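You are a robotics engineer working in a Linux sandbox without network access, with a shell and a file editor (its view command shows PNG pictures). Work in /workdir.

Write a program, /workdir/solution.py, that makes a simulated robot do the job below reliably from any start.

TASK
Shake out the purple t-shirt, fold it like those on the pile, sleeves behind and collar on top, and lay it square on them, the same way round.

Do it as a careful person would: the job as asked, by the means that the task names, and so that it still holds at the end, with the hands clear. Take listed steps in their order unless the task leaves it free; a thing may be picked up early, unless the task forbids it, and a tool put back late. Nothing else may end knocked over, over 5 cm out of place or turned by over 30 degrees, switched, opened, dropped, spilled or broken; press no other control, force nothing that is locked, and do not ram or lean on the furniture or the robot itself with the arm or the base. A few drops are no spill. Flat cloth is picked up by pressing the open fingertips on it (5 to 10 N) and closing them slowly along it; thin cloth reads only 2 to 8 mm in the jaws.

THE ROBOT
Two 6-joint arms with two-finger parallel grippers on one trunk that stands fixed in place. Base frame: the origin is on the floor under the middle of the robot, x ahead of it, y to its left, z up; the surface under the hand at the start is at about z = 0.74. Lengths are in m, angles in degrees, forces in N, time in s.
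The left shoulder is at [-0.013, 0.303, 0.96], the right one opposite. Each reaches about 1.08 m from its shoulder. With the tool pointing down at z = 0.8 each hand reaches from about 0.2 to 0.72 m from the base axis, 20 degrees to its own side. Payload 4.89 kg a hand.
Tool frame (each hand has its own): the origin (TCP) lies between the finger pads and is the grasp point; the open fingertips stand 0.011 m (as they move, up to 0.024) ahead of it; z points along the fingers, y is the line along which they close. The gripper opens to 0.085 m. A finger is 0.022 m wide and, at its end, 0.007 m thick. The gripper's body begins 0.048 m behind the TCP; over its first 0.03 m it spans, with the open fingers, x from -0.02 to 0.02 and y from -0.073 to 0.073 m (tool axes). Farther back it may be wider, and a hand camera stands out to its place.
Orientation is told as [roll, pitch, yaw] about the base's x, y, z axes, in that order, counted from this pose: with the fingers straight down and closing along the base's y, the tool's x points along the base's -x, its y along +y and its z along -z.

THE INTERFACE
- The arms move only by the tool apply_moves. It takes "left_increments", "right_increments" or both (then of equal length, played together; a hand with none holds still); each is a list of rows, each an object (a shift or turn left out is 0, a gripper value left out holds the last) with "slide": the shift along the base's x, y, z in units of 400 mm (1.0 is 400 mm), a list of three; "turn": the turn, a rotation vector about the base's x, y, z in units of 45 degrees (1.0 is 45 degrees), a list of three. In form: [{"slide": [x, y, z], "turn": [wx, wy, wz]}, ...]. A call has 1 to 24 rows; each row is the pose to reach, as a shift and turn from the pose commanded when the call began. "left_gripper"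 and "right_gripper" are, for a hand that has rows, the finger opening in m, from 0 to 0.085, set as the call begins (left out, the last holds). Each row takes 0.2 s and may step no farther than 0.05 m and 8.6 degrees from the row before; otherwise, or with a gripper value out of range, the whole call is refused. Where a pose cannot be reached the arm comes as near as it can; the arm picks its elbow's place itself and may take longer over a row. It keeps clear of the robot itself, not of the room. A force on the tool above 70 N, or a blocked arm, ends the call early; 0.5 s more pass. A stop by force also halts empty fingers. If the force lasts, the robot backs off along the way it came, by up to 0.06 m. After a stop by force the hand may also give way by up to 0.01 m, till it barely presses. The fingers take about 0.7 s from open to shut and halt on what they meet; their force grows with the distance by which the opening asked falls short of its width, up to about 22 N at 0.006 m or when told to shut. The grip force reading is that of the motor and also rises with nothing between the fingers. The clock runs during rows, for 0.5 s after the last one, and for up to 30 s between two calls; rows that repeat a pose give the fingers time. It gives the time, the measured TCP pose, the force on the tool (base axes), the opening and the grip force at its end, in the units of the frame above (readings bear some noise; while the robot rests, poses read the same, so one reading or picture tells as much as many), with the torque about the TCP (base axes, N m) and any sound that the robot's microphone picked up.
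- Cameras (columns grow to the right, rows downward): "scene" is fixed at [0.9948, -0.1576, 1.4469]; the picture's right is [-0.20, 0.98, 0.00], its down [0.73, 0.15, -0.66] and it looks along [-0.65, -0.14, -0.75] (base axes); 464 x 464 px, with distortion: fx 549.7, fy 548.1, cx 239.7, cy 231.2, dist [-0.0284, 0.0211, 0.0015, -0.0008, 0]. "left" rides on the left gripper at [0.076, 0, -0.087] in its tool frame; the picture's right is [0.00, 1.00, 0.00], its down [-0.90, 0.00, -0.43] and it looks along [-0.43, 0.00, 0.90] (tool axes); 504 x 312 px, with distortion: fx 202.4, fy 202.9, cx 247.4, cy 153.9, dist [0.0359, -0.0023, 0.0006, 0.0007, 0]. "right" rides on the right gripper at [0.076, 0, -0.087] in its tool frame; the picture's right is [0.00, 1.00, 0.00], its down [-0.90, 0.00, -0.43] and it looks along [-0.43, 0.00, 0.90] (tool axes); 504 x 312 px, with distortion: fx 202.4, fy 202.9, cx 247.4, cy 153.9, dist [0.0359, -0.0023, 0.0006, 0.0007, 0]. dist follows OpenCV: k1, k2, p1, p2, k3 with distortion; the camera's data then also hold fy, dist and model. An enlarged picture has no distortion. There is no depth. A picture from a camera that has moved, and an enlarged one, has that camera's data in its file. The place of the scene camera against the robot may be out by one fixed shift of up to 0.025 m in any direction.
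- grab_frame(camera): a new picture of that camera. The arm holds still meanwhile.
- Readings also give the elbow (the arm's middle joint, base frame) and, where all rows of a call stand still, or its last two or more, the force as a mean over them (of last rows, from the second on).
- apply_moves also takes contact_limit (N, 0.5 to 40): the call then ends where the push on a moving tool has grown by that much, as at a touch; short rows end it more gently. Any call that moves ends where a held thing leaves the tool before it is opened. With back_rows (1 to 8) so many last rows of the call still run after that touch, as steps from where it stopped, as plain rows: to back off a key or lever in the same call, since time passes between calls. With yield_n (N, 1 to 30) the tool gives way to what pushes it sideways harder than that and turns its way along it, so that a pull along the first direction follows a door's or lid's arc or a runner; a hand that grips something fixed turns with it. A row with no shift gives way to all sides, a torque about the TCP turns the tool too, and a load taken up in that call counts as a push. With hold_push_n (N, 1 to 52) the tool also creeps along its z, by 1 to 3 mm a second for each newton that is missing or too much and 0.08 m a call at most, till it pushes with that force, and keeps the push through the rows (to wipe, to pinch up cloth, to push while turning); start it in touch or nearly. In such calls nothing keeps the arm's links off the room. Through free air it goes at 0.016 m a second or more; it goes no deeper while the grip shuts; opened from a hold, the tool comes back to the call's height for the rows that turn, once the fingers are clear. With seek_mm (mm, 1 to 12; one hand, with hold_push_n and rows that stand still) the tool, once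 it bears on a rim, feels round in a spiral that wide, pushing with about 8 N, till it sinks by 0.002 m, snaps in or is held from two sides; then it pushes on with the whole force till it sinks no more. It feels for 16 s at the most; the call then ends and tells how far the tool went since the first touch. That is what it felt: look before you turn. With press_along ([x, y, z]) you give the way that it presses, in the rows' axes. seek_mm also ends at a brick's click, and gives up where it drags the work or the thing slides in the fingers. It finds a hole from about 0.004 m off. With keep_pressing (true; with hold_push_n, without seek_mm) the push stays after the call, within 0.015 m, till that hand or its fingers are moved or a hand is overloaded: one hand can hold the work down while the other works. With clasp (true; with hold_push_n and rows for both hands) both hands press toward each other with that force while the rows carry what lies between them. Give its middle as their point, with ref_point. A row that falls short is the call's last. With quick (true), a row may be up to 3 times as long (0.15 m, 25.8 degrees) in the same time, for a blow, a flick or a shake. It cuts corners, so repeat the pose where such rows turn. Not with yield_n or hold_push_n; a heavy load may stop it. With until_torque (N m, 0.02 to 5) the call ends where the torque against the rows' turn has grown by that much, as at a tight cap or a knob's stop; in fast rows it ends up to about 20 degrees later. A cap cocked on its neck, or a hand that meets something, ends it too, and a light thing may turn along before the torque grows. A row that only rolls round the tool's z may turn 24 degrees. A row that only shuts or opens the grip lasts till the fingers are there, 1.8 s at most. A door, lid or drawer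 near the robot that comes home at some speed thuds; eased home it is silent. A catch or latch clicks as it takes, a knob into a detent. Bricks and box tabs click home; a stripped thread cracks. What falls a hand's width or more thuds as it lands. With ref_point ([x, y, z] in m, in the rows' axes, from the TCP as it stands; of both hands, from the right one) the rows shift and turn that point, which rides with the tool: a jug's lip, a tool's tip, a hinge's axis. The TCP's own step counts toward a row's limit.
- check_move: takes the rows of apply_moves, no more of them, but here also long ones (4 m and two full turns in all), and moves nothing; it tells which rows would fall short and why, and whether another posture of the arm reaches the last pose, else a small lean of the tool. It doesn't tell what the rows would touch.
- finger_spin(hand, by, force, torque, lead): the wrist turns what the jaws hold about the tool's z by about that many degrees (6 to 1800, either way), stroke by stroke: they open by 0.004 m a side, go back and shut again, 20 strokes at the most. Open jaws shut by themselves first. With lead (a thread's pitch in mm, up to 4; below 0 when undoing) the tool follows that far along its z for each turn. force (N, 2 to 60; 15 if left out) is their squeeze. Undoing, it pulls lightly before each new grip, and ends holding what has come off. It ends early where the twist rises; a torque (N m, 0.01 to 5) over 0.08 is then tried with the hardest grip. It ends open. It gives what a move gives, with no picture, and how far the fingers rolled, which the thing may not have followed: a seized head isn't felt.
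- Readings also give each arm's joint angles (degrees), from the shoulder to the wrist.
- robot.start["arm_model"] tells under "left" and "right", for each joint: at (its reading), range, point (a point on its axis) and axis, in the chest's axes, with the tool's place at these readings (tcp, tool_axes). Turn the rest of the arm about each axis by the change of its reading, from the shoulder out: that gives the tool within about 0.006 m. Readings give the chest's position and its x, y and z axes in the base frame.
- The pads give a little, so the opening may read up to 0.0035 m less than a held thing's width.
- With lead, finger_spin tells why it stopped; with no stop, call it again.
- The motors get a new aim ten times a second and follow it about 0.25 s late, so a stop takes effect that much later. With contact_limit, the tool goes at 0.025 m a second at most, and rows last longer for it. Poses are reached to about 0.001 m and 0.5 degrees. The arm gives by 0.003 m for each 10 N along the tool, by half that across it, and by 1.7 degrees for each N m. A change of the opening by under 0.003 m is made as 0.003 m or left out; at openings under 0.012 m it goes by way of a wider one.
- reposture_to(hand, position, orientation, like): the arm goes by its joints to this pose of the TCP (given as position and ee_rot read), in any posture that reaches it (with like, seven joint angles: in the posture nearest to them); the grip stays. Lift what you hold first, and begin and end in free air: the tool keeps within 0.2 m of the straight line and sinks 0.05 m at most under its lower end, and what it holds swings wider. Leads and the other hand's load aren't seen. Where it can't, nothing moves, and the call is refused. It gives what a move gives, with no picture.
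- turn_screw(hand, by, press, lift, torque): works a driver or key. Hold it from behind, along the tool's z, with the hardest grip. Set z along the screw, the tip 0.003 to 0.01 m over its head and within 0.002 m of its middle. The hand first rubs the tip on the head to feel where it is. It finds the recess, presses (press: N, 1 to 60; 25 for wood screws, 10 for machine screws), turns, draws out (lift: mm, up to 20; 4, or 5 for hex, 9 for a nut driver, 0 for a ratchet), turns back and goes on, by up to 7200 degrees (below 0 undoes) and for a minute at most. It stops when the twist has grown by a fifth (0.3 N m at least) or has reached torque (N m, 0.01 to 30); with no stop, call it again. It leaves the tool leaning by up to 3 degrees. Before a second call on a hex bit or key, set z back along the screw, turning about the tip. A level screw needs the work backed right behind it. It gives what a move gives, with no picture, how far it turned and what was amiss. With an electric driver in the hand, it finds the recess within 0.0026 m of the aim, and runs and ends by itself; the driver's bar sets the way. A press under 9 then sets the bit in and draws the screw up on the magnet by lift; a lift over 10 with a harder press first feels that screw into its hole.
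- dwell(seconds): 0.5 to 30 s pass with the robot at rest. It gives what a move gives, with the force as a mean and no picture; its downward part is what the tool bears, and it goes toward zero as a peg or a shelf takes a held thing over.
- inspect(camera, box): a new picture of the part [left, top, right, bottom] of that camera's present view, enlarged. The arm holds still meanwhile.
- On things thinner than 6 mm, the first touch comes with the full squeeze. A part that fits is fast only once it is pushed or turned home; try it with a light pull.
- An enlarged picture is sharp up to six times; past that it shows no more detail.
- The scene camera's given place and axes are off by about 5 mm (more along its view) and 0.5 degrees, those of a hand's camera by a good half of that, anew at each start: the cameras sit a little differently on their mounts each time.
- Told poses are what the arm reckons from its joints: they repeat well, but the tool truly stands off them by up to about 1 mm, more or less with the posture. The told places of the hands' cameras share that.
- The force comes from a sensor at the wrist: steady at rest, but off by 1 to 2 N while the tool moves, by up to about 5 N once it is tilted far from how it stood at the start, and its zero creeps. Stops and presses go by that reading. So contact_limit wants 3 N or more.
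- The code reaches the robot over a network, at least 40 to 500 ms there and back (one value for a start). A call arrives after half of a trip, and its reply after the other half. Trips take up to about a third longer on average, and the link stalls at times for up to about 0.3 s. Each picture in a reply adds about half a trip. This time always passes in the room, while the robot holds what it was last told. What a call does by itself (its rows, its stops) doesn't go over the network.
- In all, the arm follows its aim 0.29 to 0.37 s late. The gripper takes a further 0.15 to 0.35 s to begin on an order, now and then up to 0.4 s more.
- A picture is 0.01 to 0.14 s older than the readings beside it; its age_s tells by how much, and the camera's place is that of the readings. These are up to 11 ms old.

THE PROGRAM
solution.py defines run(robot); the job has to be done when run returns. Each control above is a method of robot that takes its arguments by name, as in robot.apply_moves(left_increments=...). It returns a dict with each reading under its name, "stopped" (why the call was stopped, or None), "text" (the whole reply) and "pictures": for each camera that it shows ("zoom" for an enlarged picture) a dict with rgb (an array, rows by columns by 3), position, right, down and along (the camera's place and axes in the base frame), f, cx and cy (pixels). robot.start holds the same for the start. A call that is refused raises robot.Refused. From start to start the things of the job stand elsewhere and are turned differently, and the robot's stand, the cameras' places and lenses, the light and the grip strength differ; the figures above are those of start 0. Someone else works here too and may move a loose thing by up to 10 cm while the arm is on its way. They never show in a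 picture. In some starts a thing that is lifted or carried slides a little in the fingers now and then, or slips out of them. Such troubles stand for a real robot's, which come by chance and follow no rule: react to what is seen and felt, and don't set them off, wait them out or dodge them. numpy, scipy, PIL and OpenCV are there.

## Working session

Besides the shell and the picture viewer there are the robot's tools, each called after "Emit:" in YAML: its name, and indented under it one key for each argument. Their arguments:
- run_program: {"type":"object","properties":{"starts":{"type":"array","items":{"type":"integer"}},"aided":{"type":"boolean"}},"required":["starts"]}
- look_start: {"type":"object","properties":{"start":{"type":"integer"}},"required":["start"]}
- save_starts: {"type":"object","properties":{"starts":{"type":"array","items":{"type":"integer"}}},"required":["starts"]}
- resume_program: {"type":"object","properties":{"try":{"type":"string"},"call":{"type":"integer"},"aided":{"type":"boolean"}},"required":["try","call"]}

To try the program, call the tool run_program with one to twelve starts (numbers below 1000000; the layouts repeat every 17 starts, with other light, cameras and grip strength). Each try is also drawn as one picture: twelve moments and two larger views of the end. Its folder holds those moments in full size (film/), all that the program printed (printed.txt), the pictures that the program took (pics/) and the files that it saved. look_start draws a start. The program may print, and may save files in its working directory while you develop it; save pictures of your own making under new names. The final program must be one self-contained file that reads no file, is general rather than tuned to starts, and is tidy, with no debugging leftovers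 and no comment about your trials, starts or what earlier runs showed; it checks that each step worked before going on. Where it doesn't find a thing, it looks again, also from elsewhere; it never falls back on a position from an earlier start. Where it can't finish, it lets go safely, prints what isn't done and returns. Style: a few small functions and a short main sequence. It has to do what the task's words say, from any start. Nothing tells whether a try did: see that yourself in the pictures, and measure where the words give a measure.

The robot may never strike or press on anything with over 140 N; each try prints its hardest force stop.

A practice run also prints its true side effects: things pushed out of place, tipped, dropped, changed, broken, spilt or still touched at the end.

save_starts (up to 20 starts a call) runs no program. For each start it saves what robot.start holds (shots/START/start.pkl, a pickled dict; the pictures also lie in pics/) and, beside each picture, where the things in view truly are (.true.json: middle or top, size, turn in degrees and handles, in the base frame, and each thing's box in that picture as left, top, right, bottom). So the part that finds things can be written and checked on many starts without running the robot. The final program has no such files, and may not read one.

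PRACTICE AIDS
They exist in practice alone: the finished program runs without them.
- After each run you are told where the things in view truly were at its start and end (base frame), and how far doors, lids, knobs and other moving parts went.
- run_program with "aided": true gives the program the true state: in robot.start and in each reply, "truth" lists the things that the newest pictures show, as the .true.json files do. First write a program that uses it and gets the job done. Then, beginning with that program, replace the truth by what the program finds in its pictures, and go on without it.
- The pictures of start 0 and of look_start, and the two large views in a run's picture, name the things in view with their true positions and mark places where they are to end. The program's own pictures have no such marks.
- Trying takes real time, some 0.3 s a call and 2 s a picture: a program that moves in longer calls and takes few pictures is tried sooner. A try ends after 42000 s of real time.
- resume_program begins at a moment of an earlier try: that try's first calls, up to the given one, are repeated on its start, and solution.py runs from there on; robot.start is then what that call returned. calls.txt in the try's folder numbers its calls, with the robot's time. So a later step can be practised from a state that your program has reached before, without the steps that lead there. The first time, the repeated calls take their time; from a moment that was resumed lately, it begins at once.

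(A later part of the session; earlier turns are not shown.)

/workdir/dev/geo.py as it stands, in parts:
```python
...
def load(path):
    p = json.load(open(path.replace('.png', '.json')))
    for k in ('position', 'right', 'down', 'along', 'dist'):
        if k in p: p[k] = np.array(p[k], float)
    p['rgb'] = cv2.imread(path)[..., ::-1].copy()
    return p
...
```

```bash
cd /workdir; ls; ls dev runs | head -120; cat dev/lib2.py
```

```text
dev
pics
runs
shots
solution.py
start0
v
dev:
col.py
e1.py
e2.py
e3.py
e4.py
e5.py
e6.py
geo.py
lay.py
lib0.py
lib1.py
lib2.py
mk.py
mk5.py
mock0.py
mock1.py
ov.py
ov2.py
tile.py
tops.py
vs.py

runs:
002_start1
003_start1
004_start1
004_start15
004_start5
005_start1
007_start1
007_start103
007_start120
007_start137
007_start154
007_start171
007_start18
007_start188
007_start35
007_start52
007_start69
007_start86
009_start1
009_start103
009_start120
009_start18
009_start23
009_start35
009_start40
009_start52
009_start57
009_start6
009_start69
009_start86
010_start1
010_start18
010_start23
010_start40
010_start57
010_start6
import itertools, time, json
import numpy as np, cv2
from scipy import ndimage
from scipy.spatial.transform import Rotation as Rot
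np.set_printoptions(precision=3, suppress=True, linewidth=170)
TABLE, TIP, RES = .74, .023, .002
UP = np.array([0, 0, 1.]); DOWN = np.diag([-1., 1., -1.])
SIDE = dict(left=1, right=-1); OTHER = dict(left='right', right='left')
BASE = {h: np.array([.06, .42 * s, .96 - TABLE]) for h, s in SIDE.items()}
PARK = {h: np.array([.44, .44 * s, .30, 0, 0, 0]) for h, s in SIDE.items()}
GRID = np.stack(np.meshgrid(np.arange(0, 1.4, RES), np.arange(-1.1, 1., RES), indexing='ij'), -1)
def unit(v): return v / (np.linalg.norm(v, axis=-1, keepdims=True) + 1e-12)
def norm(v): return np.linalg.norm(v, axis=-1)
def angle(d): return np.degrees(np.arctan2(d[..., 1], d[..., 0]))
def heading(a): return np.stack([np.cos(np.radians(a)), np.sin(np.radians(a))], -1)
def perp(v): return np.stack([-v[..., 1], v[..., 0]], -1)
def wrap(a, m=360): return (a + m / 2) % m - m / 2
def cell(p): return tuple(np.clip(np.round((p[..., i] - GRID[0, 0, i]) / RES).astype(int), 0, GRID.shape[i] - 1) for i in (0, 1))
def rotation(s):
    s = np.atleast_2d(s)
    lean = Rot.from_rotvec(np.column_stack([-s[:, 4], s[:, 3], 0 * s[:, 3]]), degrees=True)
    return (lean * Rot.from_euler('z', s[:, 5:], degrees=True)).as_matrix() @ DOWN
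RADII = np.array([.03, .045, .045, .045, .035, .06, .06, .055, .055, .05, .05, .05, .07])
def links(h, s):
    R = rotation(s); z = R[:, :, 2]; tip = np.atleast_2d(s)[:, :3]; sd = SIDE[h]
    W = tip - (TIP + .242) * z; rel = W - BASE[h]
    phi = np.arctan2(rel[:, 1], rel[:, 0]) + sd * np.arcsin(np.clip(.134 / norm(rel[:, :2]), -1, 1))
    n = np.column_stack([np.sin(phi), -np.cos(phi), 0 * phi])
    W2 = W - .1 * unit(np.cross(n, z)); W1 = W2 - .134 * sd * n
    span = norm(W1 - BASE[h]); d = unit(W1 - BASE[h]); a = np.clip((.425 ** 2 - .392 ** 2 + span ** 2) / (2 * span), 0, .425)[:, None]
    E = BASE[h] + a * d + np.sqrt(.425 ** 2 - a ** 2) * np.cross(n, d)
    pts = [tip - k * z for k in (.045, .10, .15, .20)] + [tip - .11 * z + .076 * R[:, :, 0], W, W2, (W1 + W2) / 2, W1] + [W1 + (E - W1) * k for k in (.25, .5, .75, 1)]
    return np.stack(pts, 1), span, norm(rel[:, :2])
HULL = np.array([[x * a, y * b, z] for x, y, z in ((.012, .035, -.035), (.02, .06, -.07), (.04, .04, -.12)) for a in (1, -1) for b in (1, -1)] + [[.10, .025 * b, z] for b in (1, -1) for z in (-.095, -.13)])
class Bot:
    def __init__(s, robot):
        s.r = robot; s.last = robot.start; s.t0 = time.time(); s.f = open('log.txt', 'w'); s.k = 0
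        s.height = np.zeros(GRID.shape[:2])
    def say(s, *a): print(*a, file=s.f, flush=True)
    def log(s, tag=''):
        l = s.last
        s.say(f"[{tag}] t={l['clock']} r={time.time()-s.t0:.0f} {(l['stopped'] or '')[:80]}", *[f"| {h[0]} {s.state(h)[:3]} {s.state(h)[3:].round().astype(int)} Fz{l[h+'_ft_force'][2]} w{l[h+'_gripper_width']}" for h in SIDE])
    def state(s, h):
        R = Rot.from_euler('xyz', s.last[h + '_ee_rot'], degrees=True).as_matrix() @ DOWN
        tip = s.last[h + '_position'] + TIP * R[:, 2] - TABLE * UP
        lean = -unit(R[:2, 2]) * np.degrees(np.arccos(np.clip(-R[2, 2], -1, 1)))
        yaw = angle((rotation(np.r_[tip, lean, 0])[0] @ DOWN).T @ R[:, 1]) - 90
        az = angle(tip - BASE[h])
        return np.r_[tip, lean, az + wrap(yaw - az)]
    def play(s, rows, grip=None, **kw):
        n = len(next(iter(rows.values())))
        for i in range(0, n, 24):
            a = dict(kw)
            for h, rr in rows.items():
                S = np.vstack([s.state(h) if i == 0 else rr[i - 1], rr[i:i + 24]]); R = rotation(S); P = S[:, :3] - TIP * R[:, :, 2]
                a[h + '_increments'] = [dict(slide=((p - P[0]) / .4).tolist(), turn=(Rot.from_matrix(r @ R[0].T).as_rotvec(degrees=True) / 45).tolist()) for p, r in zip(P[1:], R[1:])]
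                if grip and h in grip: a[h + '_gripper'] = grip[h]
            s.last = s.r.apply_moves(**a)
            if s.last['stopped']: s.log('STOP'); break
        for h, rr in rows.items():
            if norm(s.state(h)[:3] - rr[-1][:3]) > .008 and 'hold_push_n' not in kw: s.say('   SHORT', h, rr[-1], s.state(h), s.last.get('text', '')[:300])
    def go(s, paths, step=.045, wait=0, grip=None, **kw):
        cur = {h: s.state(h) for h in paths}; rows = {h: [cur[h]] * wait for h in paths}
        turn = 20 if kw.get('quick') else 7.5
        for goal in zip(*paths.values()):
            goal = dict(zip(paths, goal))
            n = max(1, *[int(np.ceil(max(norm((goal[h] - cur[h])[:3]) / step, norm((goal[h] - cur[h])[3:]) / turn))) for h in paths])
            for h in paths: rows[h] += list(np.linspace(cur[h], goal[h], n + 1)[1:])
            cur = goal
        s.play({h: np.array(r) for h, r in rows.items()}, grip, **kw)
    def travel(s, goals, grip=None):
        ways = {}
        for h in SIDE:
            a = s.state(h); c = goals.get(h, PARK[h]); a[2] = max(a[2], .13); m = c.copy(); m[2] = max(c[2], .13)
            ways[h] = [a, m, c] if h in goals else [a, c, c]
        idle = [h for h in SIDE if h not in goals and norm(s.state(h)[:3] - PARK[h][:3]) > .05]
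        if idle and goals:
            for h in SIDE: ways[h].insert(1, (ways[h][0] + ways[h][1]) / 2 if h in idle else ways[h][0])
        if all(s.state(h)[2] > .11 for h in SIDE): ways = {h: w[1:] for h, w in ways.items()}
        s.go(ways, step=.11, grip=grip, quick=True)
    def trouble(s, h, S, other):
        pts, span, radius = links(h, S)
        hull = S[:, None, :3] + np.einsum('nij,kj->nki', rotation(S), HULL)
        low = np.maximum(s.height[cell(hull)] + .012 - hull[..., 2], 0).max(1)
        low += np.maximum(s.height[cell(pts[:, 5:9])] + .08 - pts[:, 5:9, 2], 0).max(1)
        near = 0 if other is None else np.maximum(.035 + RADII[:, None] + RADII - norm(pts[:, :, None] - other), 0).max((1, 2))
        return np.maximum(span - .80, 0) * 2 + np.maximum(.2 - radius, 0) + low + near + np.maximum(abs(S[:, 5] - angle(S[:, :2] - BASE[h][:2])) - 150, 0) / 1000
    def plan(s, jobs):
        """jobs: hand -> (closing angle, waypoints [x, y, z, lean x, lean y, turn])."""
        grid = np.array(list(itertools.product(np.arange(-65, 66, 6.5), repeat=2))); grid = grid[norm(grid) <= 70]
        best = (np.inf,)
        for flips in itertools.product((0, 1), repeat=len(jobs)):
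            paths = {}
            for flip, (h, (closing, way)) in zip(flips, jobs.items()):
                paths[h] = p = np.array(way, float); az = angle(p[0, :2] - BASE[h][:2])
                p[:, 5] += az + wrap(closing - 90 + 180 * flip - az)
            cost = sum(abs(p[0, 5] - s.state(h)[5]) for h, p in paths.items()) * .15; worst = 0
            for i in range(len(p)):
                want = {h: p[i, 3:5].copy() for h, p in paths.items()}; bad = {}
                for k, h in enumerate([h for h in SIDE if h in paths] * len(paths)):
                    p = paths[h]; x = heading(p[i, 5]); g = grid if i else grid[grid[:, 1] == 0]
                    S = np.tile(p[i], (len(g), 1)); S[:, 3:5] = g[:, :1] * x + g[:, 1:] * perp(x)
                    t = s.trouble(h, S, links(OTHER[h], paths[OTHER[h]][i])[0][0] if k else None)
                    c = 5000 * t + (norm(S[:, 3:5] - want[h]) ** 2 + .3 * norm(S[:, 3:5] - p[max(i - 1, 0), 3:5]) ** 2 * (i > 0)) / 50
                    p[i] = S[c.argmin()]; bad[h] = c.min(), t[c.argmin()]
                cost += sum(b[0] for b in bad.values()); worst = max(worst, *[b[1] for b in bad.values()])
                if cost > best[0]: break
            if cost < best[0]: best = cost, worst, paths
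        if best[1] > 0: s.say('   plan trouble %.3f' % best[1]); [s.say(h, p) for h, p in best[2].items() if best[1] > .008]
        s.worst = best[1]
        return best[2]
    def pinch(s, starts, inward, opening=.04, force=6, thick=0):
        at = lambda p, z: p + np.r_[0, 0, z + .011 * np.sin(np.radians(norm(p[3:5]))), 0, 0, 0]
        s.travel({h: at(p, .075) for h, p in starts.items()}, grip={h: opening for h in starts})
        s.go({h: [at(p, .006 + thick)] for h, p in starts.items()}, step=.035)
        s.play({h: np.tile(s.state(h), (3 + int(thick / .006), 1)) for h in starts}, hold_push_n=force); s.log('pressed')
        s.play({h: s.state(h) + np.outer([.5, 1, 1], np.r_[inward[h] * opening / 2, 0, 0, 0, 0]) for h in starts}, {h: 0 for h in starts}, hold_push_n=force); s.log('pinched')
    def release(s, hands, opening=.03):
        ways = {}
        for h in hands:
            a = s.state(h); a[:3] -= .04 * rotation(a)[0][:, 2]; c = a.copy(); c[2] = max(a[2] + .04, .12); ways[h] = [a, c]
        s.go(ways, wait=2, grip={h: opening for h in hands})
    def handle(s, jobs, inward, step=.04, let_go=True, **kw):
        paths = s.plan(jobs)
        s.pinch({h: p[0] for h, p in paths.items()}, inward, **kw)
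        half = len(next(iter(paths.values()))) - s.cut if s.cut else 0
        if half:
            s.go({h: p[1:half] for h, p in paths.items()}, step=step); s.log('half'); s.pic('scene')
        s.go({h: p[half or 1:] for h, p in paths.items()}, step=step); s.log('carried'); s.cut = 0
        if let_go: s.release(paths)
    cut = 0
    def pic(s, cam):
        r = s.r.grab_frame(camera=cam)
        for t in r.get('truth') or []:
            if 'purple' in t['name']: s.t = t
            if 'pink' in t['name']: s.p = t
        return r['pictures'][cam]
    def look(s, c, tag='', z=.008):
        h = min(SIDE, key=lambda h: norm(c - BASE[h][:2])); d = unit(c - BASE[h][:2])
        want = np.r_[c - .08 * d, .41, 5 * d, angle(d)]
        S = np.array([want + np.r_[-k * d, 0, -k * 110 * d, 0] for k in np.arange(0, .3, .01)])
        s.travel({h: S[np.argmax(links(h, S)[1] < .80)]}, grip={h: .085})
        s.r.dwell(seconds=.5) if False else None
        pic = s.pic(h); s.top = top = overhead(pic, z); s.say('   T', tag, s.t['own_corners'], s.t['neck'], s.t['top_z'], s.t['lies_open'])
        i, j = cell(c); s.k += 1
        cv2.imwrite(f'v{s.k:02d}_{tag}.png', top[max(i - 160, 0):i + 160, j - 160:j + 160][::-1, ::-1, ::-1])
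        return GRID[purple(top)]
def project(p, P):
    d = P - p['position']; z = np.maximum(d @ p['along'], 1e-3)
    x, y = d @ p['right'] / z, d @ p['down'] / z
    k1, k2, p1, p2, k3 = p.get('dist', np.zeros(5)); r2 = x * x + y * y
    g = 1 + r2 * (k1 + r2 * (k2 + r2 * k3))
    u = p['f'] * (x * g + 2 * p1 * x * y + p2 * (r2 + 2 * x * x)) + p['cx']
    v = p.get('fy', p['f']) * (y * g + p1 * (r2 + 2 * y * y) + 2 * p2 * x * y) + p['cy']
    return np.where(r2 < 4, u, -9).astype(np.float32), np.where(r2 < 4, v, -9).astype(np.float32)
def overhead(p, z):
    return cv2.remap(np.ascontiguousarray(p['rgb']), *project(p, np.dstack([GRID, np.full(GRID.shape[:2], TABLE + z)])), cv2.INTER_LINEAR)
def largest(mask):
    lab, n = ndimage.label(mask)
    return lab == 1 + np.argmax(np.bincount(lab.ravel(), minlength=2)[1:])
def purple(top):
    r, g, b = cv2.GaussianBlur(top.astype(np.float32), (0, 0), .8).transpose(2, 0, 1); s = r + g + b + 40
    core = largest(((b - g) / s > .075) & (b > r))
    return ndimage.binary_fill_holes(largest(core | ((r - b) / s > .13) & (g > b) & ndimage.binary_dilation(core, iterations=25)))
```

```bash
cd /workdir; cat dev/e5.py; cat dev/e6.py; cat dev/mk.py; cat dev/mock1.py; cat dev/lay.py
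```

```text
def W(p, z, lean=(0, 0), turn=0): return [p[0], p[1], z, lean[0], lean[1], turn]
def assign(pts):
    pts = sorted(pts, key=lambda p: -p[0][1] if np.ndim(p[0]) else -p[1]); return dict(zip(('left', 'right'), pts))
def nearest(p): return min(SIDE, key=lambda h: norm(p - BASE[h][:2]) + (.0 if h == MAIN[0] else .25))
MAIN = ['left']
def frame(b):
    H = np.array(b.t['own_corners'][:2])[:, :2]; N = np.array(b.t['neck'][:2]); o = H.mean(0); v = unit(N - o)
    return o, perp(v), v, (H[0] - o) @ perp(v) < 0
def lay_pair(b, pts, closing, inward, end, m, half, prof, line):
    """prof: (distance short of the end, height); m: travel direction; line: from right hand to left."""
    jobs = {}; turn = wrap(angle(line) - angle(pts['left'] - pts['right']))
    c0 = (pts['left'] + pts['right']) / 2; h0 = norm(pts['left'] - pts['right']) / 2; l0 = angle(pts['left'] - pts['right'])
    for h, s in SIDE.items():
        c1 = (c0 + end - prof[0][0] * m) / 2
        way = [W(pts[h], 0), W(c0 + s * heading(l0) * min(h0 + .03, half), .14), W(c1 + s * heading(l0 + turn / 2) * half * .95, prof[0][1] - .04, turn=turn / 2)]
        way += [W(end - k * m + s * half * line, z, turn=turn) for k, z in prof]
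        jobs[h] = (closing, way)
    b.cut = len(prof) - 1
    b.handle(jobs, {h: inward for h in SIDE}, step=.045)
def hems(b):
    o, e, v, down = frame(b); H = np.array(b.t['own_corners'][:2])[:, :2]
    v = perp(unit(H[0] - H[1])); v = v * np.sign(v @ (np.array(b.t['neck'][:2]) - o))
    return assign([p + .012 * v + .012 * unit(o - p) for p in H]), v, down
def arc(a, c, top, z1, lean, n=6, side=np.zeros(2)):
    d = unit(c - a)
    return [W(a + (c - a) * t, .004 + (z1 - .004) * t + top * (1 - abs(2 * t - 1) ** 1.5), lean * t * d + side) for t in np.linspace(0, 1, n + 1)[1:]]
def side_folds(b, V, pts):
    F = V.get('F', .092); o, e, v, _ = frame(b)
    def job(s, what, pts):
        N = np.array(b.t['neck'][:2]); oo = o
        x, y = s * ((pts - oo) @ e), (pts - oo) @ v
        band = (y > .25) if what == 's' else abs(y - V['hemy']) < .012
        tip = band & (x > x[band].max() - (.012 if what == 's' else .004)); x0 = x[band].max() - (.018 if what == 's' else .013); y0 = y[tip].mean()
        P = lambda x, y: oo + s * x * e + y * v
        held = x0 - .02; b.say('   fold', what, s, round(x0, 3), round(y0, 3))
        free = what == 'h' or b.height[cell(P(x0 + .075, y0))] < .06
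        held = held if free else x0 - .008
        return angle(e if free else v), [W(P(x0, y0), 0)] + arc(P(held, y0), P(2 * F - held + .01, y0), V.get('top', .7) * (held - F), .016 + V['lean'] * .00025 + (.006 if what == 's' else 0), V['lean'], 6 if what == 's' else 6)
    for s in (-1, 1):
        if V['side'] == '2':
            jobs = dict(left=job(s, 'h', pts), right=job(s, 's', pts))
            b.handle(jobs, {h: -s * e * abs(heading(j[0]) @ e) for h, j in jobs.items()}, step=.035); pts = b.look(o + .22 * v, 'side')
        else:
            for what in V['side']:
                j = job(s, what, pts); h = nearest(np.array(j[1][0][:2]))
                b.handle({h: j}, {h: -s * e * abs(heading(j[0]) @ e)}, step=.035); pts = b.look(o + .22 * v, 'side' + what)
    return pts
def box(pts, v):
    a = cv2.minAreaRect((pts * 1000).astype(np.float32))[2]; v = heading(angle(v) + wrap(a - angle(v), 90)); e = perp(v)
    x0, x1 = np.percentile(pts @ e, [2, 98]); y0, y1 = np.percentile(pts @ v, [1, 99])
    return (x0 + x1) / 2 * e + (y0 - .002) * v, e, v, (x1 - x0) / .96, (y1 - y0) / .98
def half_fold(b, V, pts):
    o, e, v, w, L = box(pts, frame(b)[2]); b.say('   strip', round(w, 3), round(L, 3))
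    x, y = (pts - o) @ e, (pts - o) @ v; P = lambda x, y: o + x * e + y * v
    half = V['half']
    if half == 'auto': half = 'collar' if v[1] > 0 else 'hem'
    sg = 1 if half == 'collar' else -1; js = []
    for s in ((1, -1) if V.get('hands', 2) == 2 else (0,)):
        endband = (y > L - .05) & (y < L - .03) if sg > 0 else (y < .03)
        x0 = s * ((s * x[endband]).max() - .02) if s else 0
        col = abs(x - x0) < .008; y0 = y[col].max() - .013 if sg > 0 else y[col].min() + .013
        held = y0 - sg * .02
        js.append([W(P(x0, y0), 0)] + arc(P(x0, held), P(x0, L - .012 - held), V.get('top2', .13), .042, 40, 8))
    jobs = {h: (angle(v), w) for h, w in (assign([(np.array(j[0][:2]), j) for j in js]).items() if len(js) == 2 else [])}
    jobs = {h: (c, w[1]) for h, (c, w) in jobs.items()} or {nearest(o): (angle(v), js[0])}
    b.cut = 4
    b.handle(jobs, {h: -sg * v for h in jobs}, force=9, thick=.004, step=.04)
    return b.look(P(0, .11 if sg > 0 else .33), 'half', .018), -sg * v, half == 'hem'
def transfer(b, V, pts, v, flipped):
    o, e, v, w, L = box(pts, v); b.say('   package', round(w, 3), round(L, 3))
    pv = heading(b.p['yaw'] + 90); pe = perp(pv); po = np.array(b.p['centre'][:2]) - pv * L / 2
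    P = lambda q: o + q[0] * e + q[1] * v
    Q = lambda q: po + q[0] * pe * (-1 if flipped else 1) + q[1] * pv
    kind = V['T']; i = .013
    if kind[0] == 's': spots = [(-w / 2 + i, y) for y in ((.025, L - .03) if kind[1] == '2' else (L / 2,))]; inw = np.array([1., 0]); depth = w
    if kind[0] == 'f': spots = [(x, i) for x in ((w / 2 - .022, .022 - w / 2) if kind[1] == '2' else (0,))]; inw = np.array([0, 1.]); depth = L
    w0 = P(inw) - o; w1 = Q(inw) - po; turn = wrap(angle(w1) - angle(-w0 if flipped else w0)); depth -= .033
    prof = [(depth + .07, .12), (depth - .05, .125), (.04, .10), (0, .075)] if kind[2] == 'd' else [(depth + .02, depth + .07), (depth - .04, depth + .02), (depth * .4, .05 + depth * .5), (0, .075)]
    js = []; mid = np.mean(spots, 0)
    for q in spots:
        q = np.array(q); end = Q(q + .02 * inw)
        c1 = (P(mid) + Q(mid + .02 * inw) + prof[0][0] * w1) / 2; r = P(q) - P(mid)
        way = [W(P(q), 0), W(P(q) + w0 * (.02 if kind[2] == 'd' else .08), .06 if kind[2] == 'd' else .13), W(c1 + norm(r) * heading(angle(r) + turn / 2), prof[0][1], turn=turn / 2)]
        way += [W(end + k * w1, z, -w1 * 40 * (1 - min(k / depth, 1)), turn) for k, z in prof]
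        js.append((end, way))
    jobs = {h: (angle(w0), j[1]) for h, j in assign(js).items()} if len(js) == 2 else {'right': (angle(w0), js[0][1])}
    b.cut = 3
    b.handle(jobs, {h: w0 for h in jobs}, force=V.get('force', 12), thick=.014, step=.035)
    b.look(np.array(b.p['centre'][:2]), 'placed', .06)
def fling(b, P, t, rows):
    pts, v, down = hems(b); turn = wrap(angle(t) - angle(pts['left'] - pts['right'])); c0 = (pts['left'] + pts['right']) / 2; l0 = angle(pts['left'] - pts['right'])
    paths = b.plan({h: (angle(v), [W(pts[h], 0), W(pts[h], .15), W(c0 + s * .15 * heading(l0 + turn / 2), .4, turn=turn / 2)] + [W(P(s * .151 - .02, d), z, -perp(-t) * 0, turn) for d, z in rows]) for h, s in SIDE.items()})
    b.pinch({h: p[0] for h, p in paths.items()}, {h: v for h in SIDE})
    for p in paths.values(): p[4:-2, 3:5] = p[4:-2, 3:5][np.argmax(norm(p[4:-2, 3:5]))]; p[3, 3:5] = p[4, 3:5]
    b.go({h: p[1:4] for h, p in paths.items()}); b.log('hung'); b.pic('scene')
    b.go({h: p[4:] for h, p in paths.items()}, step=.148, quick=True); b.log('flung')
    b.release(paths); b.look(P(0, .25), 'fling')
def run(robot):
    b = Bot(robot); sc = robot.start['pictures']['scene']
    V = VARIANTS[str(round(float(sc['f']) + float(sc['position'][0]), 3))]; b.say(V)
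    def block(c, yaw, size, z):
        d = GRID - c; b.height[(abs(d @ heading(yaw)) < size[0] / 2 + .008) & (abs(d @ heading(yaw + 90)) < size[1] / 2 + .008)] = z
    b.t = [t for t in robot.start['truth'] if 'purple' in t['name']][0]
    S = assign([np.array(p[:2]) for p in b.t['own_corners'][2:]]); Z = np.zeros(2)
    if V['start'] % 17 == 1:
        block([.624, .552], -97, [.27, .26], .087); block([.685, -.235], -121, [.189, .229], .042); b.height[GRID[..., 0] < .44] = -.3
        b.p = dict(centre=[.685, -.235], yaw=-121); X, Y = np.eye(2)
        S['left'] = S['left'] + [0, .008]
        lay_pair(b, S, angle(S['left'] - S['right']) + 90, Z, np.array([.50, .11]), -X, .238, [(.28, .38), (.20, .19), (.08, .06), (0, .015)], Y)
        b.look(np.array([.66, .12]), 'sleeves'); pts, v, _ = hems(b)
        lay_pair(b, pts, angle(v), v, np.array([.885, .135]), X, .151, [(.445, .39), (.365, .23), (.23, .10), (.09, .04), (0, .014)], Y)
        pts = b.look(np.array([.68, .135]), 'hem')
    else:
        MAIN[0] = 'right'; n = heading(-45.); t = perp(n); O = np.array([.696, -.25]) - .221 * n; P = lambda u, d: O + u * t + d * n
        block(P(.372, .235), -37, [.26, .27], .087); block([.38, -.522], -121, [.189, .229], .042); b.height[(GRID - O) @ n < -.01] = -.3
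        b.p = dict(centre=[.38, -.522], yaw=-121); sg = V['sg']
        lay_pair(b, S, angle(S['left'] - S['right']) + 90, Z, P(sg * .15 - .04, .22), sg * t, .238, [(.42, .40), (.30, .24), (.12, .07), (0, .015)], -n)
        b.look(P(-.03, .22), 'sleeves'); pts, v, down = hems(b)
        if V['lay']:
            sg = -np.sign(v @ t) * (1 if down else -1) * V['lay']
            lay_pair(b, pts, angle(v), v, P(.125 if sg > 0 else -.24, .24), sg * t, .151, [(.50, .47), (.37, .30), (.22, .13), (.09, .04), (0, .014)], -n)
            pts = b.look(P(-.03, .22), 'hem')
        if V['lay'] < 1:
            for rows in V['fling']: fling(b, P, t, rows)
            return
    pts = side_folds(b, V, pts)
    transfer(b, V, *half_fold(b, V, pts))
    print('done', b.last['clock'])
import pickle
def run(robot):
    b = Bot(robot); rng = np.random.default_rng(int(robot.start['pictures']['scene']['f'] * 1000 + robot.start['pictures']['scene']['position'][0] * 1e5))
    out = []
    b.travel({})
    S0 = {h: b.state(h) for h in SIDE}
    while len(out) < 250:
        kind = rng.random()
        c = np.array([rng.uniform(.25, .55), rng.uniform(-.7, -.35)]) if kind < .45 else np.array([rng.uniform(.3, .9), rng.uniform(-.45, .35)])
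        d = heading(rng.uniform(-190, 10) if kind > .45 else rng.uniform(-100, -10)) * rng.uniform(.06, .17); z = rng.choice([.02, .08, .2, .45], p=[.35, .35, .2, .1])
        S = {}
        for h, s in SIDE.items():
            p = c - s * d; S[h] = np.r_[p, z, heading(rng.uniform(0, 360)) * rng.uniform(0, 55), angle(p - BASE[h][:2]) + rng.uniform(-140, 140)]
        L = {h: links(h, S[h]) for h in SIDE}
        if any(L[h][1][0] > .80 or L[h][2][0] < .18 for h in SIDE): continue
        gap = (norm(L['left'][0][0][:, None] - L['right'][0][0]) - RADII[:, None] - RADII).min()
        if not 0 < gap < .11: continue
        a = {}
        for h in SIDE:
            mid = S[h] + np.r_[s * 0, 0, 0, 0, 0, 0]; mid[:2] += SIDE[h] * -unit(d) * .08
            P = np.array([S0[h], (S0[h] + mid) / 2, mid, S[h]]); R = rotation(P); T = P[:, :3] - TIP * R[:, :, 2]
            a[h + '_increments'] = [dict(slide=((p - T[0]) / .4).tolist(), turn=(Rot.from_matrix(r @ R[0].T).as_rotvec(degrees=True) / 45).tolist()) for p, r in zip(T[1:], R[1:])]
        try: r = robot.check_move(**a); txt = r['text']
        except robot.Refused as e: txt = 'REFUSED ' + str(e)
        out.append((S['left'], S['right'], gap, txt))
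    pickle.dump(out, open('chk.pkl', 'wb'))
    for o in out[:3]: print(round(o[2], 3), o[3][:500])
import pickle
def key(k):
    sc=pickle.load(open(f'/workdir/shots/{k}/start.pkl','rb'))['pictures']['scene']; return str(round(float(sc['f'])+float(sc['position'][0]),3))
def build(files,V):
    D={key(k):dict(v,start=k) for k,v in V.items()}; assert len(D)==len(V)
    open('/workdir/solution.py','w').write(''.join(open('/workdir/dev/'+f).read() for f in files)+'VARIANTS = '+repr(D)+'\n'); print(list(V))
"""kinematic mock with a drawn shirt: checks for bugs only"""
import sys, os, pickle, json, time, numpy as np, cv2, importlib.util
sys.path.insert(0,'/workdir/dev'); import geo
from scipy.spatial.transform import Rotation as Rot
R0=np.diag([-1.,1,-1])
FLAT=np.array([(.161,0),(.161,.266),(.2,.265),(.245,.335),(.135,.398),(.052,.446),(0,.428)]); FLAT=np.vstack([FLAT,FLAT[-2::-1]*[-1,1]])
STRIP=np.array([(.095,0),(.095,.42),(.052,.446),(-.052,.446),(-.095,.42),(-.095,0)])
class Robot:
    class Refused(Exception): pass
    def __init__(s,k,script):
        s.start=pickle.load(open(f'/workdir/shots/{k}/start.pkl','rb')); s.start['truth']=json.load(open(f'/workdir/shots/{k}/pics/000_scene.true.json'))['things']+json.load(open(f'/workdir/shots/{k}/pics/000_left.true.json'))['things']
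        s.st={k:v for k,v in s.start.items() if k not in('pictures','truth')}; s.script=script; s.n=0
    def apply_moves(s,**a):
        n=0
        for h in('left','right'):
            rows=a.get(h+'_increments')
            if rows is None: continue
            assert 1<=len(rows)<=24 and n in (0,len(rows)); n=len(rows); pp=np.zeros(3); pr=Rot.identity()
            for r in rows:
                p=np.array(r.get('slide',[0,0,0]))*.4; q=Rot.from_rotvec(np.array(r.get('turn',[0,0,0]))*45,degrees=True); k=3 if a.get('quick') else 1
                assert np.linalg.norm(p-pp)<=.05*k and np.degrees((q*pr.inv()).magnitude())<=8.6*k,(p,pp)
                pp,pr=p,q
            s.st[h+'_position']=(s.st[h+'_position']+pp).tolist()
            s.st[h+'_ee_rot']=(pr*Rot.from_euler('xyz',s.st[h+'_ee_rot'],degrees=True)).as_euler('xyz',degrees=True).tolist()
            if h+'_gripper' in a: s.st[h+'_gripper_width']=max(a[h+'_gripper'],.002)
        s.st['clock']=round(s.st['clock']+n*.2+.9,1)
        return dict(s.st)
    def grab_frame(s,camera,**k):
        p=dict(s.start['pictures'][camera])
        if camera=='scene': return dict(pictures={camera:p},truth=[])
        R=Rot.from_euler('xyz',s.st[camera+'_ee_rot'],degrees=True).as_matrix()@R0
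        p.update(position=s.st[camera+'_position']+R@[.076,0,-.087],right=R@[0,1,0],down=R@[-.903,0,-.43],along=R@[-.43,0,.903])
        poly,o,a=s.script(s); v=np.array([np.cos(np.radians(a)),np.sin(np.radians(a))]); e=np.array([-v[1],v[0]])
        w=lambda q:np.column_stack([o+q[:,:1]*e+q[:,1:]*v,np.full(len(q),.748)])
        im=np.full((312,504,3),170,np.uint8); cv2.fillPoly(im,[geo.project(p,w(poly)).astype(np.int32)],(135,100,180)); p['rgb']=im
        c=w(np.array([(-.161,0),(.161,0),(-.245,.335),(.245,.335),(0,.428)])).round(3).tolist(); s.n+=1
        return dict(pictures={camera:p},truth=[dict(name='purple',top_z=0,lies_open=0,own_corners=c[:4],neck=c[4])])
    inspect=grab_frame
if __name__=='__main__':
    sp=importlib.util.spec_from_file_location('m','/workdir/solution.py'); m=importlib.util.module_from_spec(sp); sp.loader.exec_module(m)
    os.makedirs('/tmp/mock',exist_ok=True); os.chdir('/tmp/mock'); k=int(sys.argv[1]); V=[v for v in m.VARIANTS.values() if v['start']==k][0]
    def script(s):
        ns=2 if V.get('side')=='2' else 4
        n=np.array([.7071,-.7071]); t=np.array([.7071,.7071]); O=np.array([.696,-.25])-.221*n
        first=(np.array([.8,.11]),180) if k%17==1 else (O+.22*n+(-V["sg"]*.185-.04)*t,45 if V['sg']>0 else 225)
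        pose=(np.array([.915,.135]),180) if k%17==1 else (O+.24*n+.155*t,225) if V['sg']<0 else (O+.24*n-.27*t,45)
        if s.n==0: return (FLAT,*first)
        if s.n<=ns or V.get('lay',1)<1: return (FLAT,*pose)
        if s.n==ns+1: return (STRIP,*pose)
        hem=V['half']=='hem' or V['half']=='auto' and pose[1]==225
        return (np.array([(.095,0),(.095,.225),(-.095,.225),(-.095,0)])+[0,.22*hem],*pose)
    t0=time.time(); m.run(Robot(k,script)); print('cpu',round(time.time()-t0,1))
import json,glob,numpy as np
L={}
for k in range(17):
    T={}
    for f in glob.glob(f'/workdir/shots/{k}/pics/*.true.json'):
        for t in json.load(open(f))['things']: T[t['name']]=t
    L[k]=T
if __name__=='__main__':
  for k,T in L.items():
    p=T.get('folded pink t-shirt'); h=T.get('purple t-shirt'); tub=[v for n,v in T.items() if 'tub' in n]
    if not p: print(k,'no pile',list(T)); continue
    c=np.array(p['centre'][:2]); a=np.radians(p['yaw']+90); v=np.array([np.cos(a),np.sin(a)]); e=np.array([-v[1],v[0]])
    out=[]
    for B in (np.array([.06,.42]),np.array([.06,-.42])):
        out.append([round(float(np.linalg.norm(c+x*.085*e+y*.10*v-B)),2) for x,y in ((1,-1),(1,0),(1,1),(-1,-1),(-1,1))])
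    print(k,c,round(np.degrees(a)),'L NL,ML,FL,NR,FR',out[0],'R',out[1],'heap',h and h['centre'][:2],'tub',tub and tub[0]['centre'][:2])
```

```bash
cd /workdir; python3 dev/lay.py; python3 - <<'E'
import pickle,re,collections,numpy as np
A=[]
for k in (6,23,40,57,1,18):
    A+=pickle.load(open(f'runs/010_start{k}/chk.pkl','rb'))
c=collections.Counter(re.sub(r'-?[\d.]+','#',a[3])[:260] for a in A)
for t,n in c.most_common(25): print(n,t)
for a in A[:8]: print(a[0].round(2),a[1].round(2),round(a[2],3),a[3])
E
cat shots/1/pics/000_scene.true.json | head -c 3000
```

```text
0 [ 0.453 -0.656] -63 L NL,ML,FL,NR,FR [1.04, 1.14, 1.24, 1.06, 1.26] R [0.44, 0.51, 0.59, 0.33, 0.51] heap [0.731, -0.352] tub []
1 [ 0.685 -0.235] -31 L NL,ML,FL,NR,FR [0.79, 0.89, 0.99, 0.84, 1.03] R [0.66, 0.72, 0.78, 0.52, 0.67] heap [0.669, 0.165] tub [0.624, 0.552]
2 [ 0.417 -0.608] -44 L NL,ML,FL,NR,FR [0.96, 1.05, 1.15, 1.04, 1.22] R [0.35, 0.43, 0.53, 0.29, 0.49] heap [0.678, -0.335] tub []
3 [ 0.706 -0.168] -30 L NL,ML,FL,NR,FR [0.76, 0.86, 0.96, 0.8, 0.99] R [0.71, 0.76, 0.82, 0.57, 0.7] heap [0.716, 0.218] tub [0.711, 0.566]
4 [ 0.442 -0.67 ] -33 L NL,ML,FL,NR,FR [1.02, 1.11, 1.19, 1.14, 1.29] R [0.37, 0.46, 0.56, 0.37, 0.56] heap [0.696, -0.387] tub []
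5 [ 0.585 -0.243] 19 L NL,ML,FL,NR,FR [0.74, 0.77, 0.81, 0.9, 0.96] R [0.46, 0.56, 0.66, 0.46, 0.66] heap [0.616, 0.168] tub [0.602, 0.562]
6 [ 0.38  -0.522] -31 L NL,ML,FL,NR,FR [0.86, 0.94, 1.02, 0.98, 1.13] R [0.28, 0.36, 0.46, 0.23, 0.43] heap [0.696, -0.25] tub []
7 [ 0.668 -0.132] 15 L NL,ML,FL,NR,FR [0.7, 0.75, 0.81, 0.85, 0.95] R [0.6, 0.69, 0.79, 0.56, 0.76] heap [0.666, 0.242] tub [0.638, 0.634]
8 [ 0.412 -0.58 ] -23 L NL,ML,FL,NR,FR [0.93, 1.0, 1.07, 1.06, 1.19] R [0.3, 0.39, 0.49, 0.3, 0.5] heap [0.677, -0.331] tub []
9 [ 0.452 -0.6  ] -31 L NL,ML,FL,NR,FR [0.96, 1.04, 1.13, 1.07, 1.22] R [0.35, 0.45, 0.55, 0.33, 0.53] heap [0.677, -0.331] tub []
10 [ 0.748 -0.168] 15 L NL,ML,FL,NR,FR [0.78, 0.84, 0.9, 0.93, 1.03] R [0.65, 0.75, 0.84, 0.63, 0.83] heap [0.719, 0.215] tub [0.735, 0.61]
11 [ 0.447 -0.571] -57 L NL,ML,FL,NR,FR [0.95, 1.05, 1.15, 0.99, 1.18] R [0.4, 0.47, 0.55, 0.28, 0.46] heap [0.731, -0.281] tub []
12 [ 0.477 -0.58 ] -23 L NL,ML,FL,NR,FR [0.95, 1.03, 1.1, 1.08, 1.21] R [0.36, 0.46, 0.56, 0.35, 0.55] heap [0.731, -0.281] tub []
13 [ 0.454 -0.589] -25 L NL,ML,FL,NR,FR [0.95, 1.03, 1.1, 1.08, 1.21] R [0.34, 0.44, 0.54, 0.34, 0.53] heap [0.696, -0.321] tub []
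14 [ 0.405 -0.557] -44 L NL,ML,FL,NR,FR [0.91, 1.0, 1.09, 0.99, 1.16] R [0.33, 0.41, 0.5, 0.25, 0.45] heap [0.696, -0.321] tub []
15 [ 0.621 -0.225] -25 L NL,ML,FL,NR,FR [0.73, 0.82, 0.92, 0.81, 0.98] R [0.6, 0.66, 0.72, 0.46, 0.62] heap [0.616, 0.142] tub [0.586, 0.518]
16 [ 0.463 -0.52 ] -15 L NL,ML,FL,NR,FR [0.89, 0.96, 1.03, 1.04, 1.15] R [0.33, 0.43, 0.52, 0.32, 0.52] heap [0.713, -0.229] tub []
920 every row is in reach
49 left hand would fall short: row # (row #: the arm would meet the other arm; short by # m and # degrees; another posture of the arm reaches the last pose)
right hand would fall short: row # (row #: the arm would meet the other arm; short by # m and # degrees; a
43 left hand would fall short: row #, # (row #: joint # at its end (# is at the shoulder); short by # m and # degrees; another posture of the arm reaches the last pose)
38 left hand would fall short: row #, # (row #: the arm would meet the other arm; short by # m and # degrees; another posture of the arm reaches the last pose)
right hand would fall short: row # (row #: the arm would meet the other arm; short by # m and # degrees
35 left hand would fall short: row #, # (row #: the arm would meet the other arm; short by # m and # degrees; no clear posture reaches the last pose from here; it does with the tool turned by [#, #, #] degrees about the base axes)
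right hand would fall short: row
34 left hand would fall short: row #, # (row #: the arm would meet the other arm; short by # m and # degrees; no clear posture reaches the last pose from here)
30 right hand would fall short: row #, # (row #: the arm would meet the robot's body; short by # m and # degrees; another posture of the arm reaches the last pose)
29 left hand would fall short: row #, # (row #: the arm would meet the other arm; short by # m and # degrees; another posture of the arm reaches the last pose)
22 left hand would fall short: row #, # (row #: the arm would meet the other arm; short by # m and # degrees; no clear posture reaches the last pose from here; it does with the tool turned by [#, #, #] degrees about the base axes)
22 left hand would fall short: row #, # (row #: the arm would meet the robot's body; short by # m and # degrees; another posture of the arm reaches the last pose)
22 left hand would fall short: row # (row #: the arm would meet the other arm; short by # m and # degrees; no clear posture reaches the last pose from here; it does with the tool turned by [#, #, #] degrees about the base axes)
right hand would fall short: row # 
22 left hand would fall short: row # (row #: the arm would meet the other arm; short by # m and # degrees; another posture of the arm reaches the last pose)
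20 left hand would fall short: row #, # (row #: the arm would meet the other arm; short by # m and # degrees; no clear posture reaches the last pose from here)
right hand would fall short: row # (row #: the arm would meet the other arm; short by # m and # degrees
19 right hand would fall short: row #, # (row #: joint # at its end (# is at the shoulder); short by # m and # degrees; another posture of the arm reaches the last pose)
15 left hand would fall short: row # (row #: the arm would meet the robot's body; short by # m and # degrees; another posture of the arm reaches the last pose)
14 left hand would fall short: row #, # (row #: the arm would meet the robot's body; short by # m and # degrees; no clear posture reaches the last pose from here; it does with the tool turned by [#, #, #] degrees about the base axes)
13 left hand would fall short: row # (row #: the arm would meet the other arm; short by # m and # degrees; no clear posture reaches the last pose from here)
right hand would fall short: row # (row #: the arm would meet the other arm; short by # m and # degrees; a
13 left hand would fall short: row #, # (row #: the arm would meet the other arm; short by # m and # degrees; another posture of the arm reaches the last pose)
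right hand would fall short: row #, # (row #: the arm would meet the other arm; short by # m and # degr
13 right hand would fall short: row # (row #: joint # at its end (# is at the shoulder); short by # m and # degrees; another posture of the arm reaches the last pose)
11 left hand would fall short: row # (row #: joint # at its end (# is at the shoulder); short by # m and # degrees; another posture of the arm reaches the last pose)
10 right hand would fall short: row #, # (row #: the arm would meet the robot's body; short by # m and # degrees; no clear posture reaches the last pose from here; it does with the tool turned by [#, #, #] degrees about the base axes)
8 right hand would fall short: row # (row #: the arm would meet the robot's body; short by # m and # degrees; another posture of the arm reaches the last pose)
7 right hand would fall short: row # (row #: the arm would meet the robot's body; short by # m and # degrees; no clear posture reaches the last pose from here; it does with the tool turned by [#, #, #] degrees about the base axes)
7 right hand would fall short: row # (row #: the arm would meet the other arm; short by # m and # degrees; another posture of the arm reaches the last pose)
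6 left hand would fall short: row #, # (row #: joint # at its end (# is at the shoulder); short by # m and # degrees; no clear posture reaches the last pose from here; it does with the tool turned by [#, #, #] degrees about the base axes)
[  0.32  -0.57   0.08 -23.92  30.87  13.58] [ 3.7000e-01 -7.5000e-01  8.0000e-02 -4.1530e+01  3.0300e+00 -1.7376e+02] 0.062 left hand would fall short: row 2, 3 (row 2: the arm would meet the other arm; short by 0.166 m and 7.0 degrees; no clear posture reaches the last pose from here; it does with the tool turned by [-22.0, 11.0, -18.0] degrees about the base axes)
[  0.22  -0.4    0.2    3.1    6.36 -91.78] [  0.32  -0.61   0.2   34.36  25.58 -60.96] 0.043 left hand would fall short: row 2, 3 (row 2: the arm would meet the other arm; short by 0.133 m and 15.0 degrees; another posture of the arm reaches the last pose)
right hand would fall short: row 3 (row 3: the arm would meet the other arm; short by 0.066 m and 0.0 degrees; another posture of the arm reaches the last pose)
[  0.57   0.37   0.2   36.03   4.74 103.26] [  0.73   0.11   0.2   -3.07  -1.88 -74.88] 0.073 every row is in reach
[  0.38   0.33   0.08  -2.16  -3.5  -12.05] [ 2.6000e-01  1.5000e-01  8.0000e-02  1.4000e-01 -2.1090e+01  2.0657e+02] 0.1 right hand would fall short: row 2, 3 (row 2: joint 6 at its end (1 is at the shoulder); short by 0.032 m and 26.0 degrees; another posture of the arm reaches the last pose)
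[  0.29   0.32   0.08 -10.84 -32.41 -31.84] [4.800e-01 1.400e-01 8.000e-02 9.500e-01 4.000e-01 1.229e+02] 0.077 left hand would fall short: row 2, 3 (row 2: the arm would meet the robot's body; short by 0.057 m and 9.0 degrees; another posture of the arm reaches the last pose)
[ 5.300e-01 -3.500e-01  2.000e-02 -2.550e+00  2.740e+00 -8.936e+01] [ 4.900e-01 -5.700e-01  2.000e-02  3.790e+00 -1.000e-01  1.062e+02] 0.078 every row is in reach
[  0.46  -0.08   0.08 -18.46  38.5  -49.23] [ 4.5000e-01 -2.0000e-01  8.0000e-02 -1.4850e+01  3.2810e+01  1.1024e+02] 0.023 every row is in reach
[ 0.3  -0.22  0.08 26.75 -1.05 18.92] [ 4.4000e-01 -2.9000e-01  8.0000e-02 -3.3630e+01 -2.1110e+01  1.2604e+02] 0.025 right hand would fall short: row 3 (row 3: the arm would meet the robot's body; short by 0.046 m and 0.0 degrees; another posture of the arm reaches the last pose)
{"time_s": 0.0, "things": [{"name": "purple t-shirt", "centre": [0.669, 0.165, 0.772], "corners": [[0.767, 0.12, 0.742], [0.598, 0.263, 0.744], [0.568, 0.215, 0.744], [0.716, 0.047, 0.748]], "top_z": 0.851, "own_corners": [[0.59, 0.159, 0.741], [0.662, 0.168, 0.741], [0.718, 0.066, 0.741], [0.614, 0.241, 0.741]], "lies_open": 0.2, "neck": [0.753, 0.141, 0.745], "box": [138, 307, 302, 417]}, {"name": "folded pink t-shirt", "centre": [0.685, -0.235, 0.771], "size": [0.189, 0.229, 0.021], "yaw": -121.0, "tilt": 0, "foot_top_z": [0.761, 0.782], "box": [-1, 202, 99, 296]}, {"name": "washing tub", "centre": [0.624, 0.552, 0.782], "size": [0.27, 0.26, 0.085], "yaw": -97.0, "tilt": 0, "foot_top_z": [0.74, 0.825], "box": [361, 339, 480, 471]}, {"name": "folded yellow t-shirt", "centre": [0.682, -0.236, 0.75], "size": [0.189, 0.229, 0.021], "yaw": -122.0, "tilt": 0, "foot_top_z": [0.738, 0.762], "box": [-1, 215, 101, 304]}]}
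```

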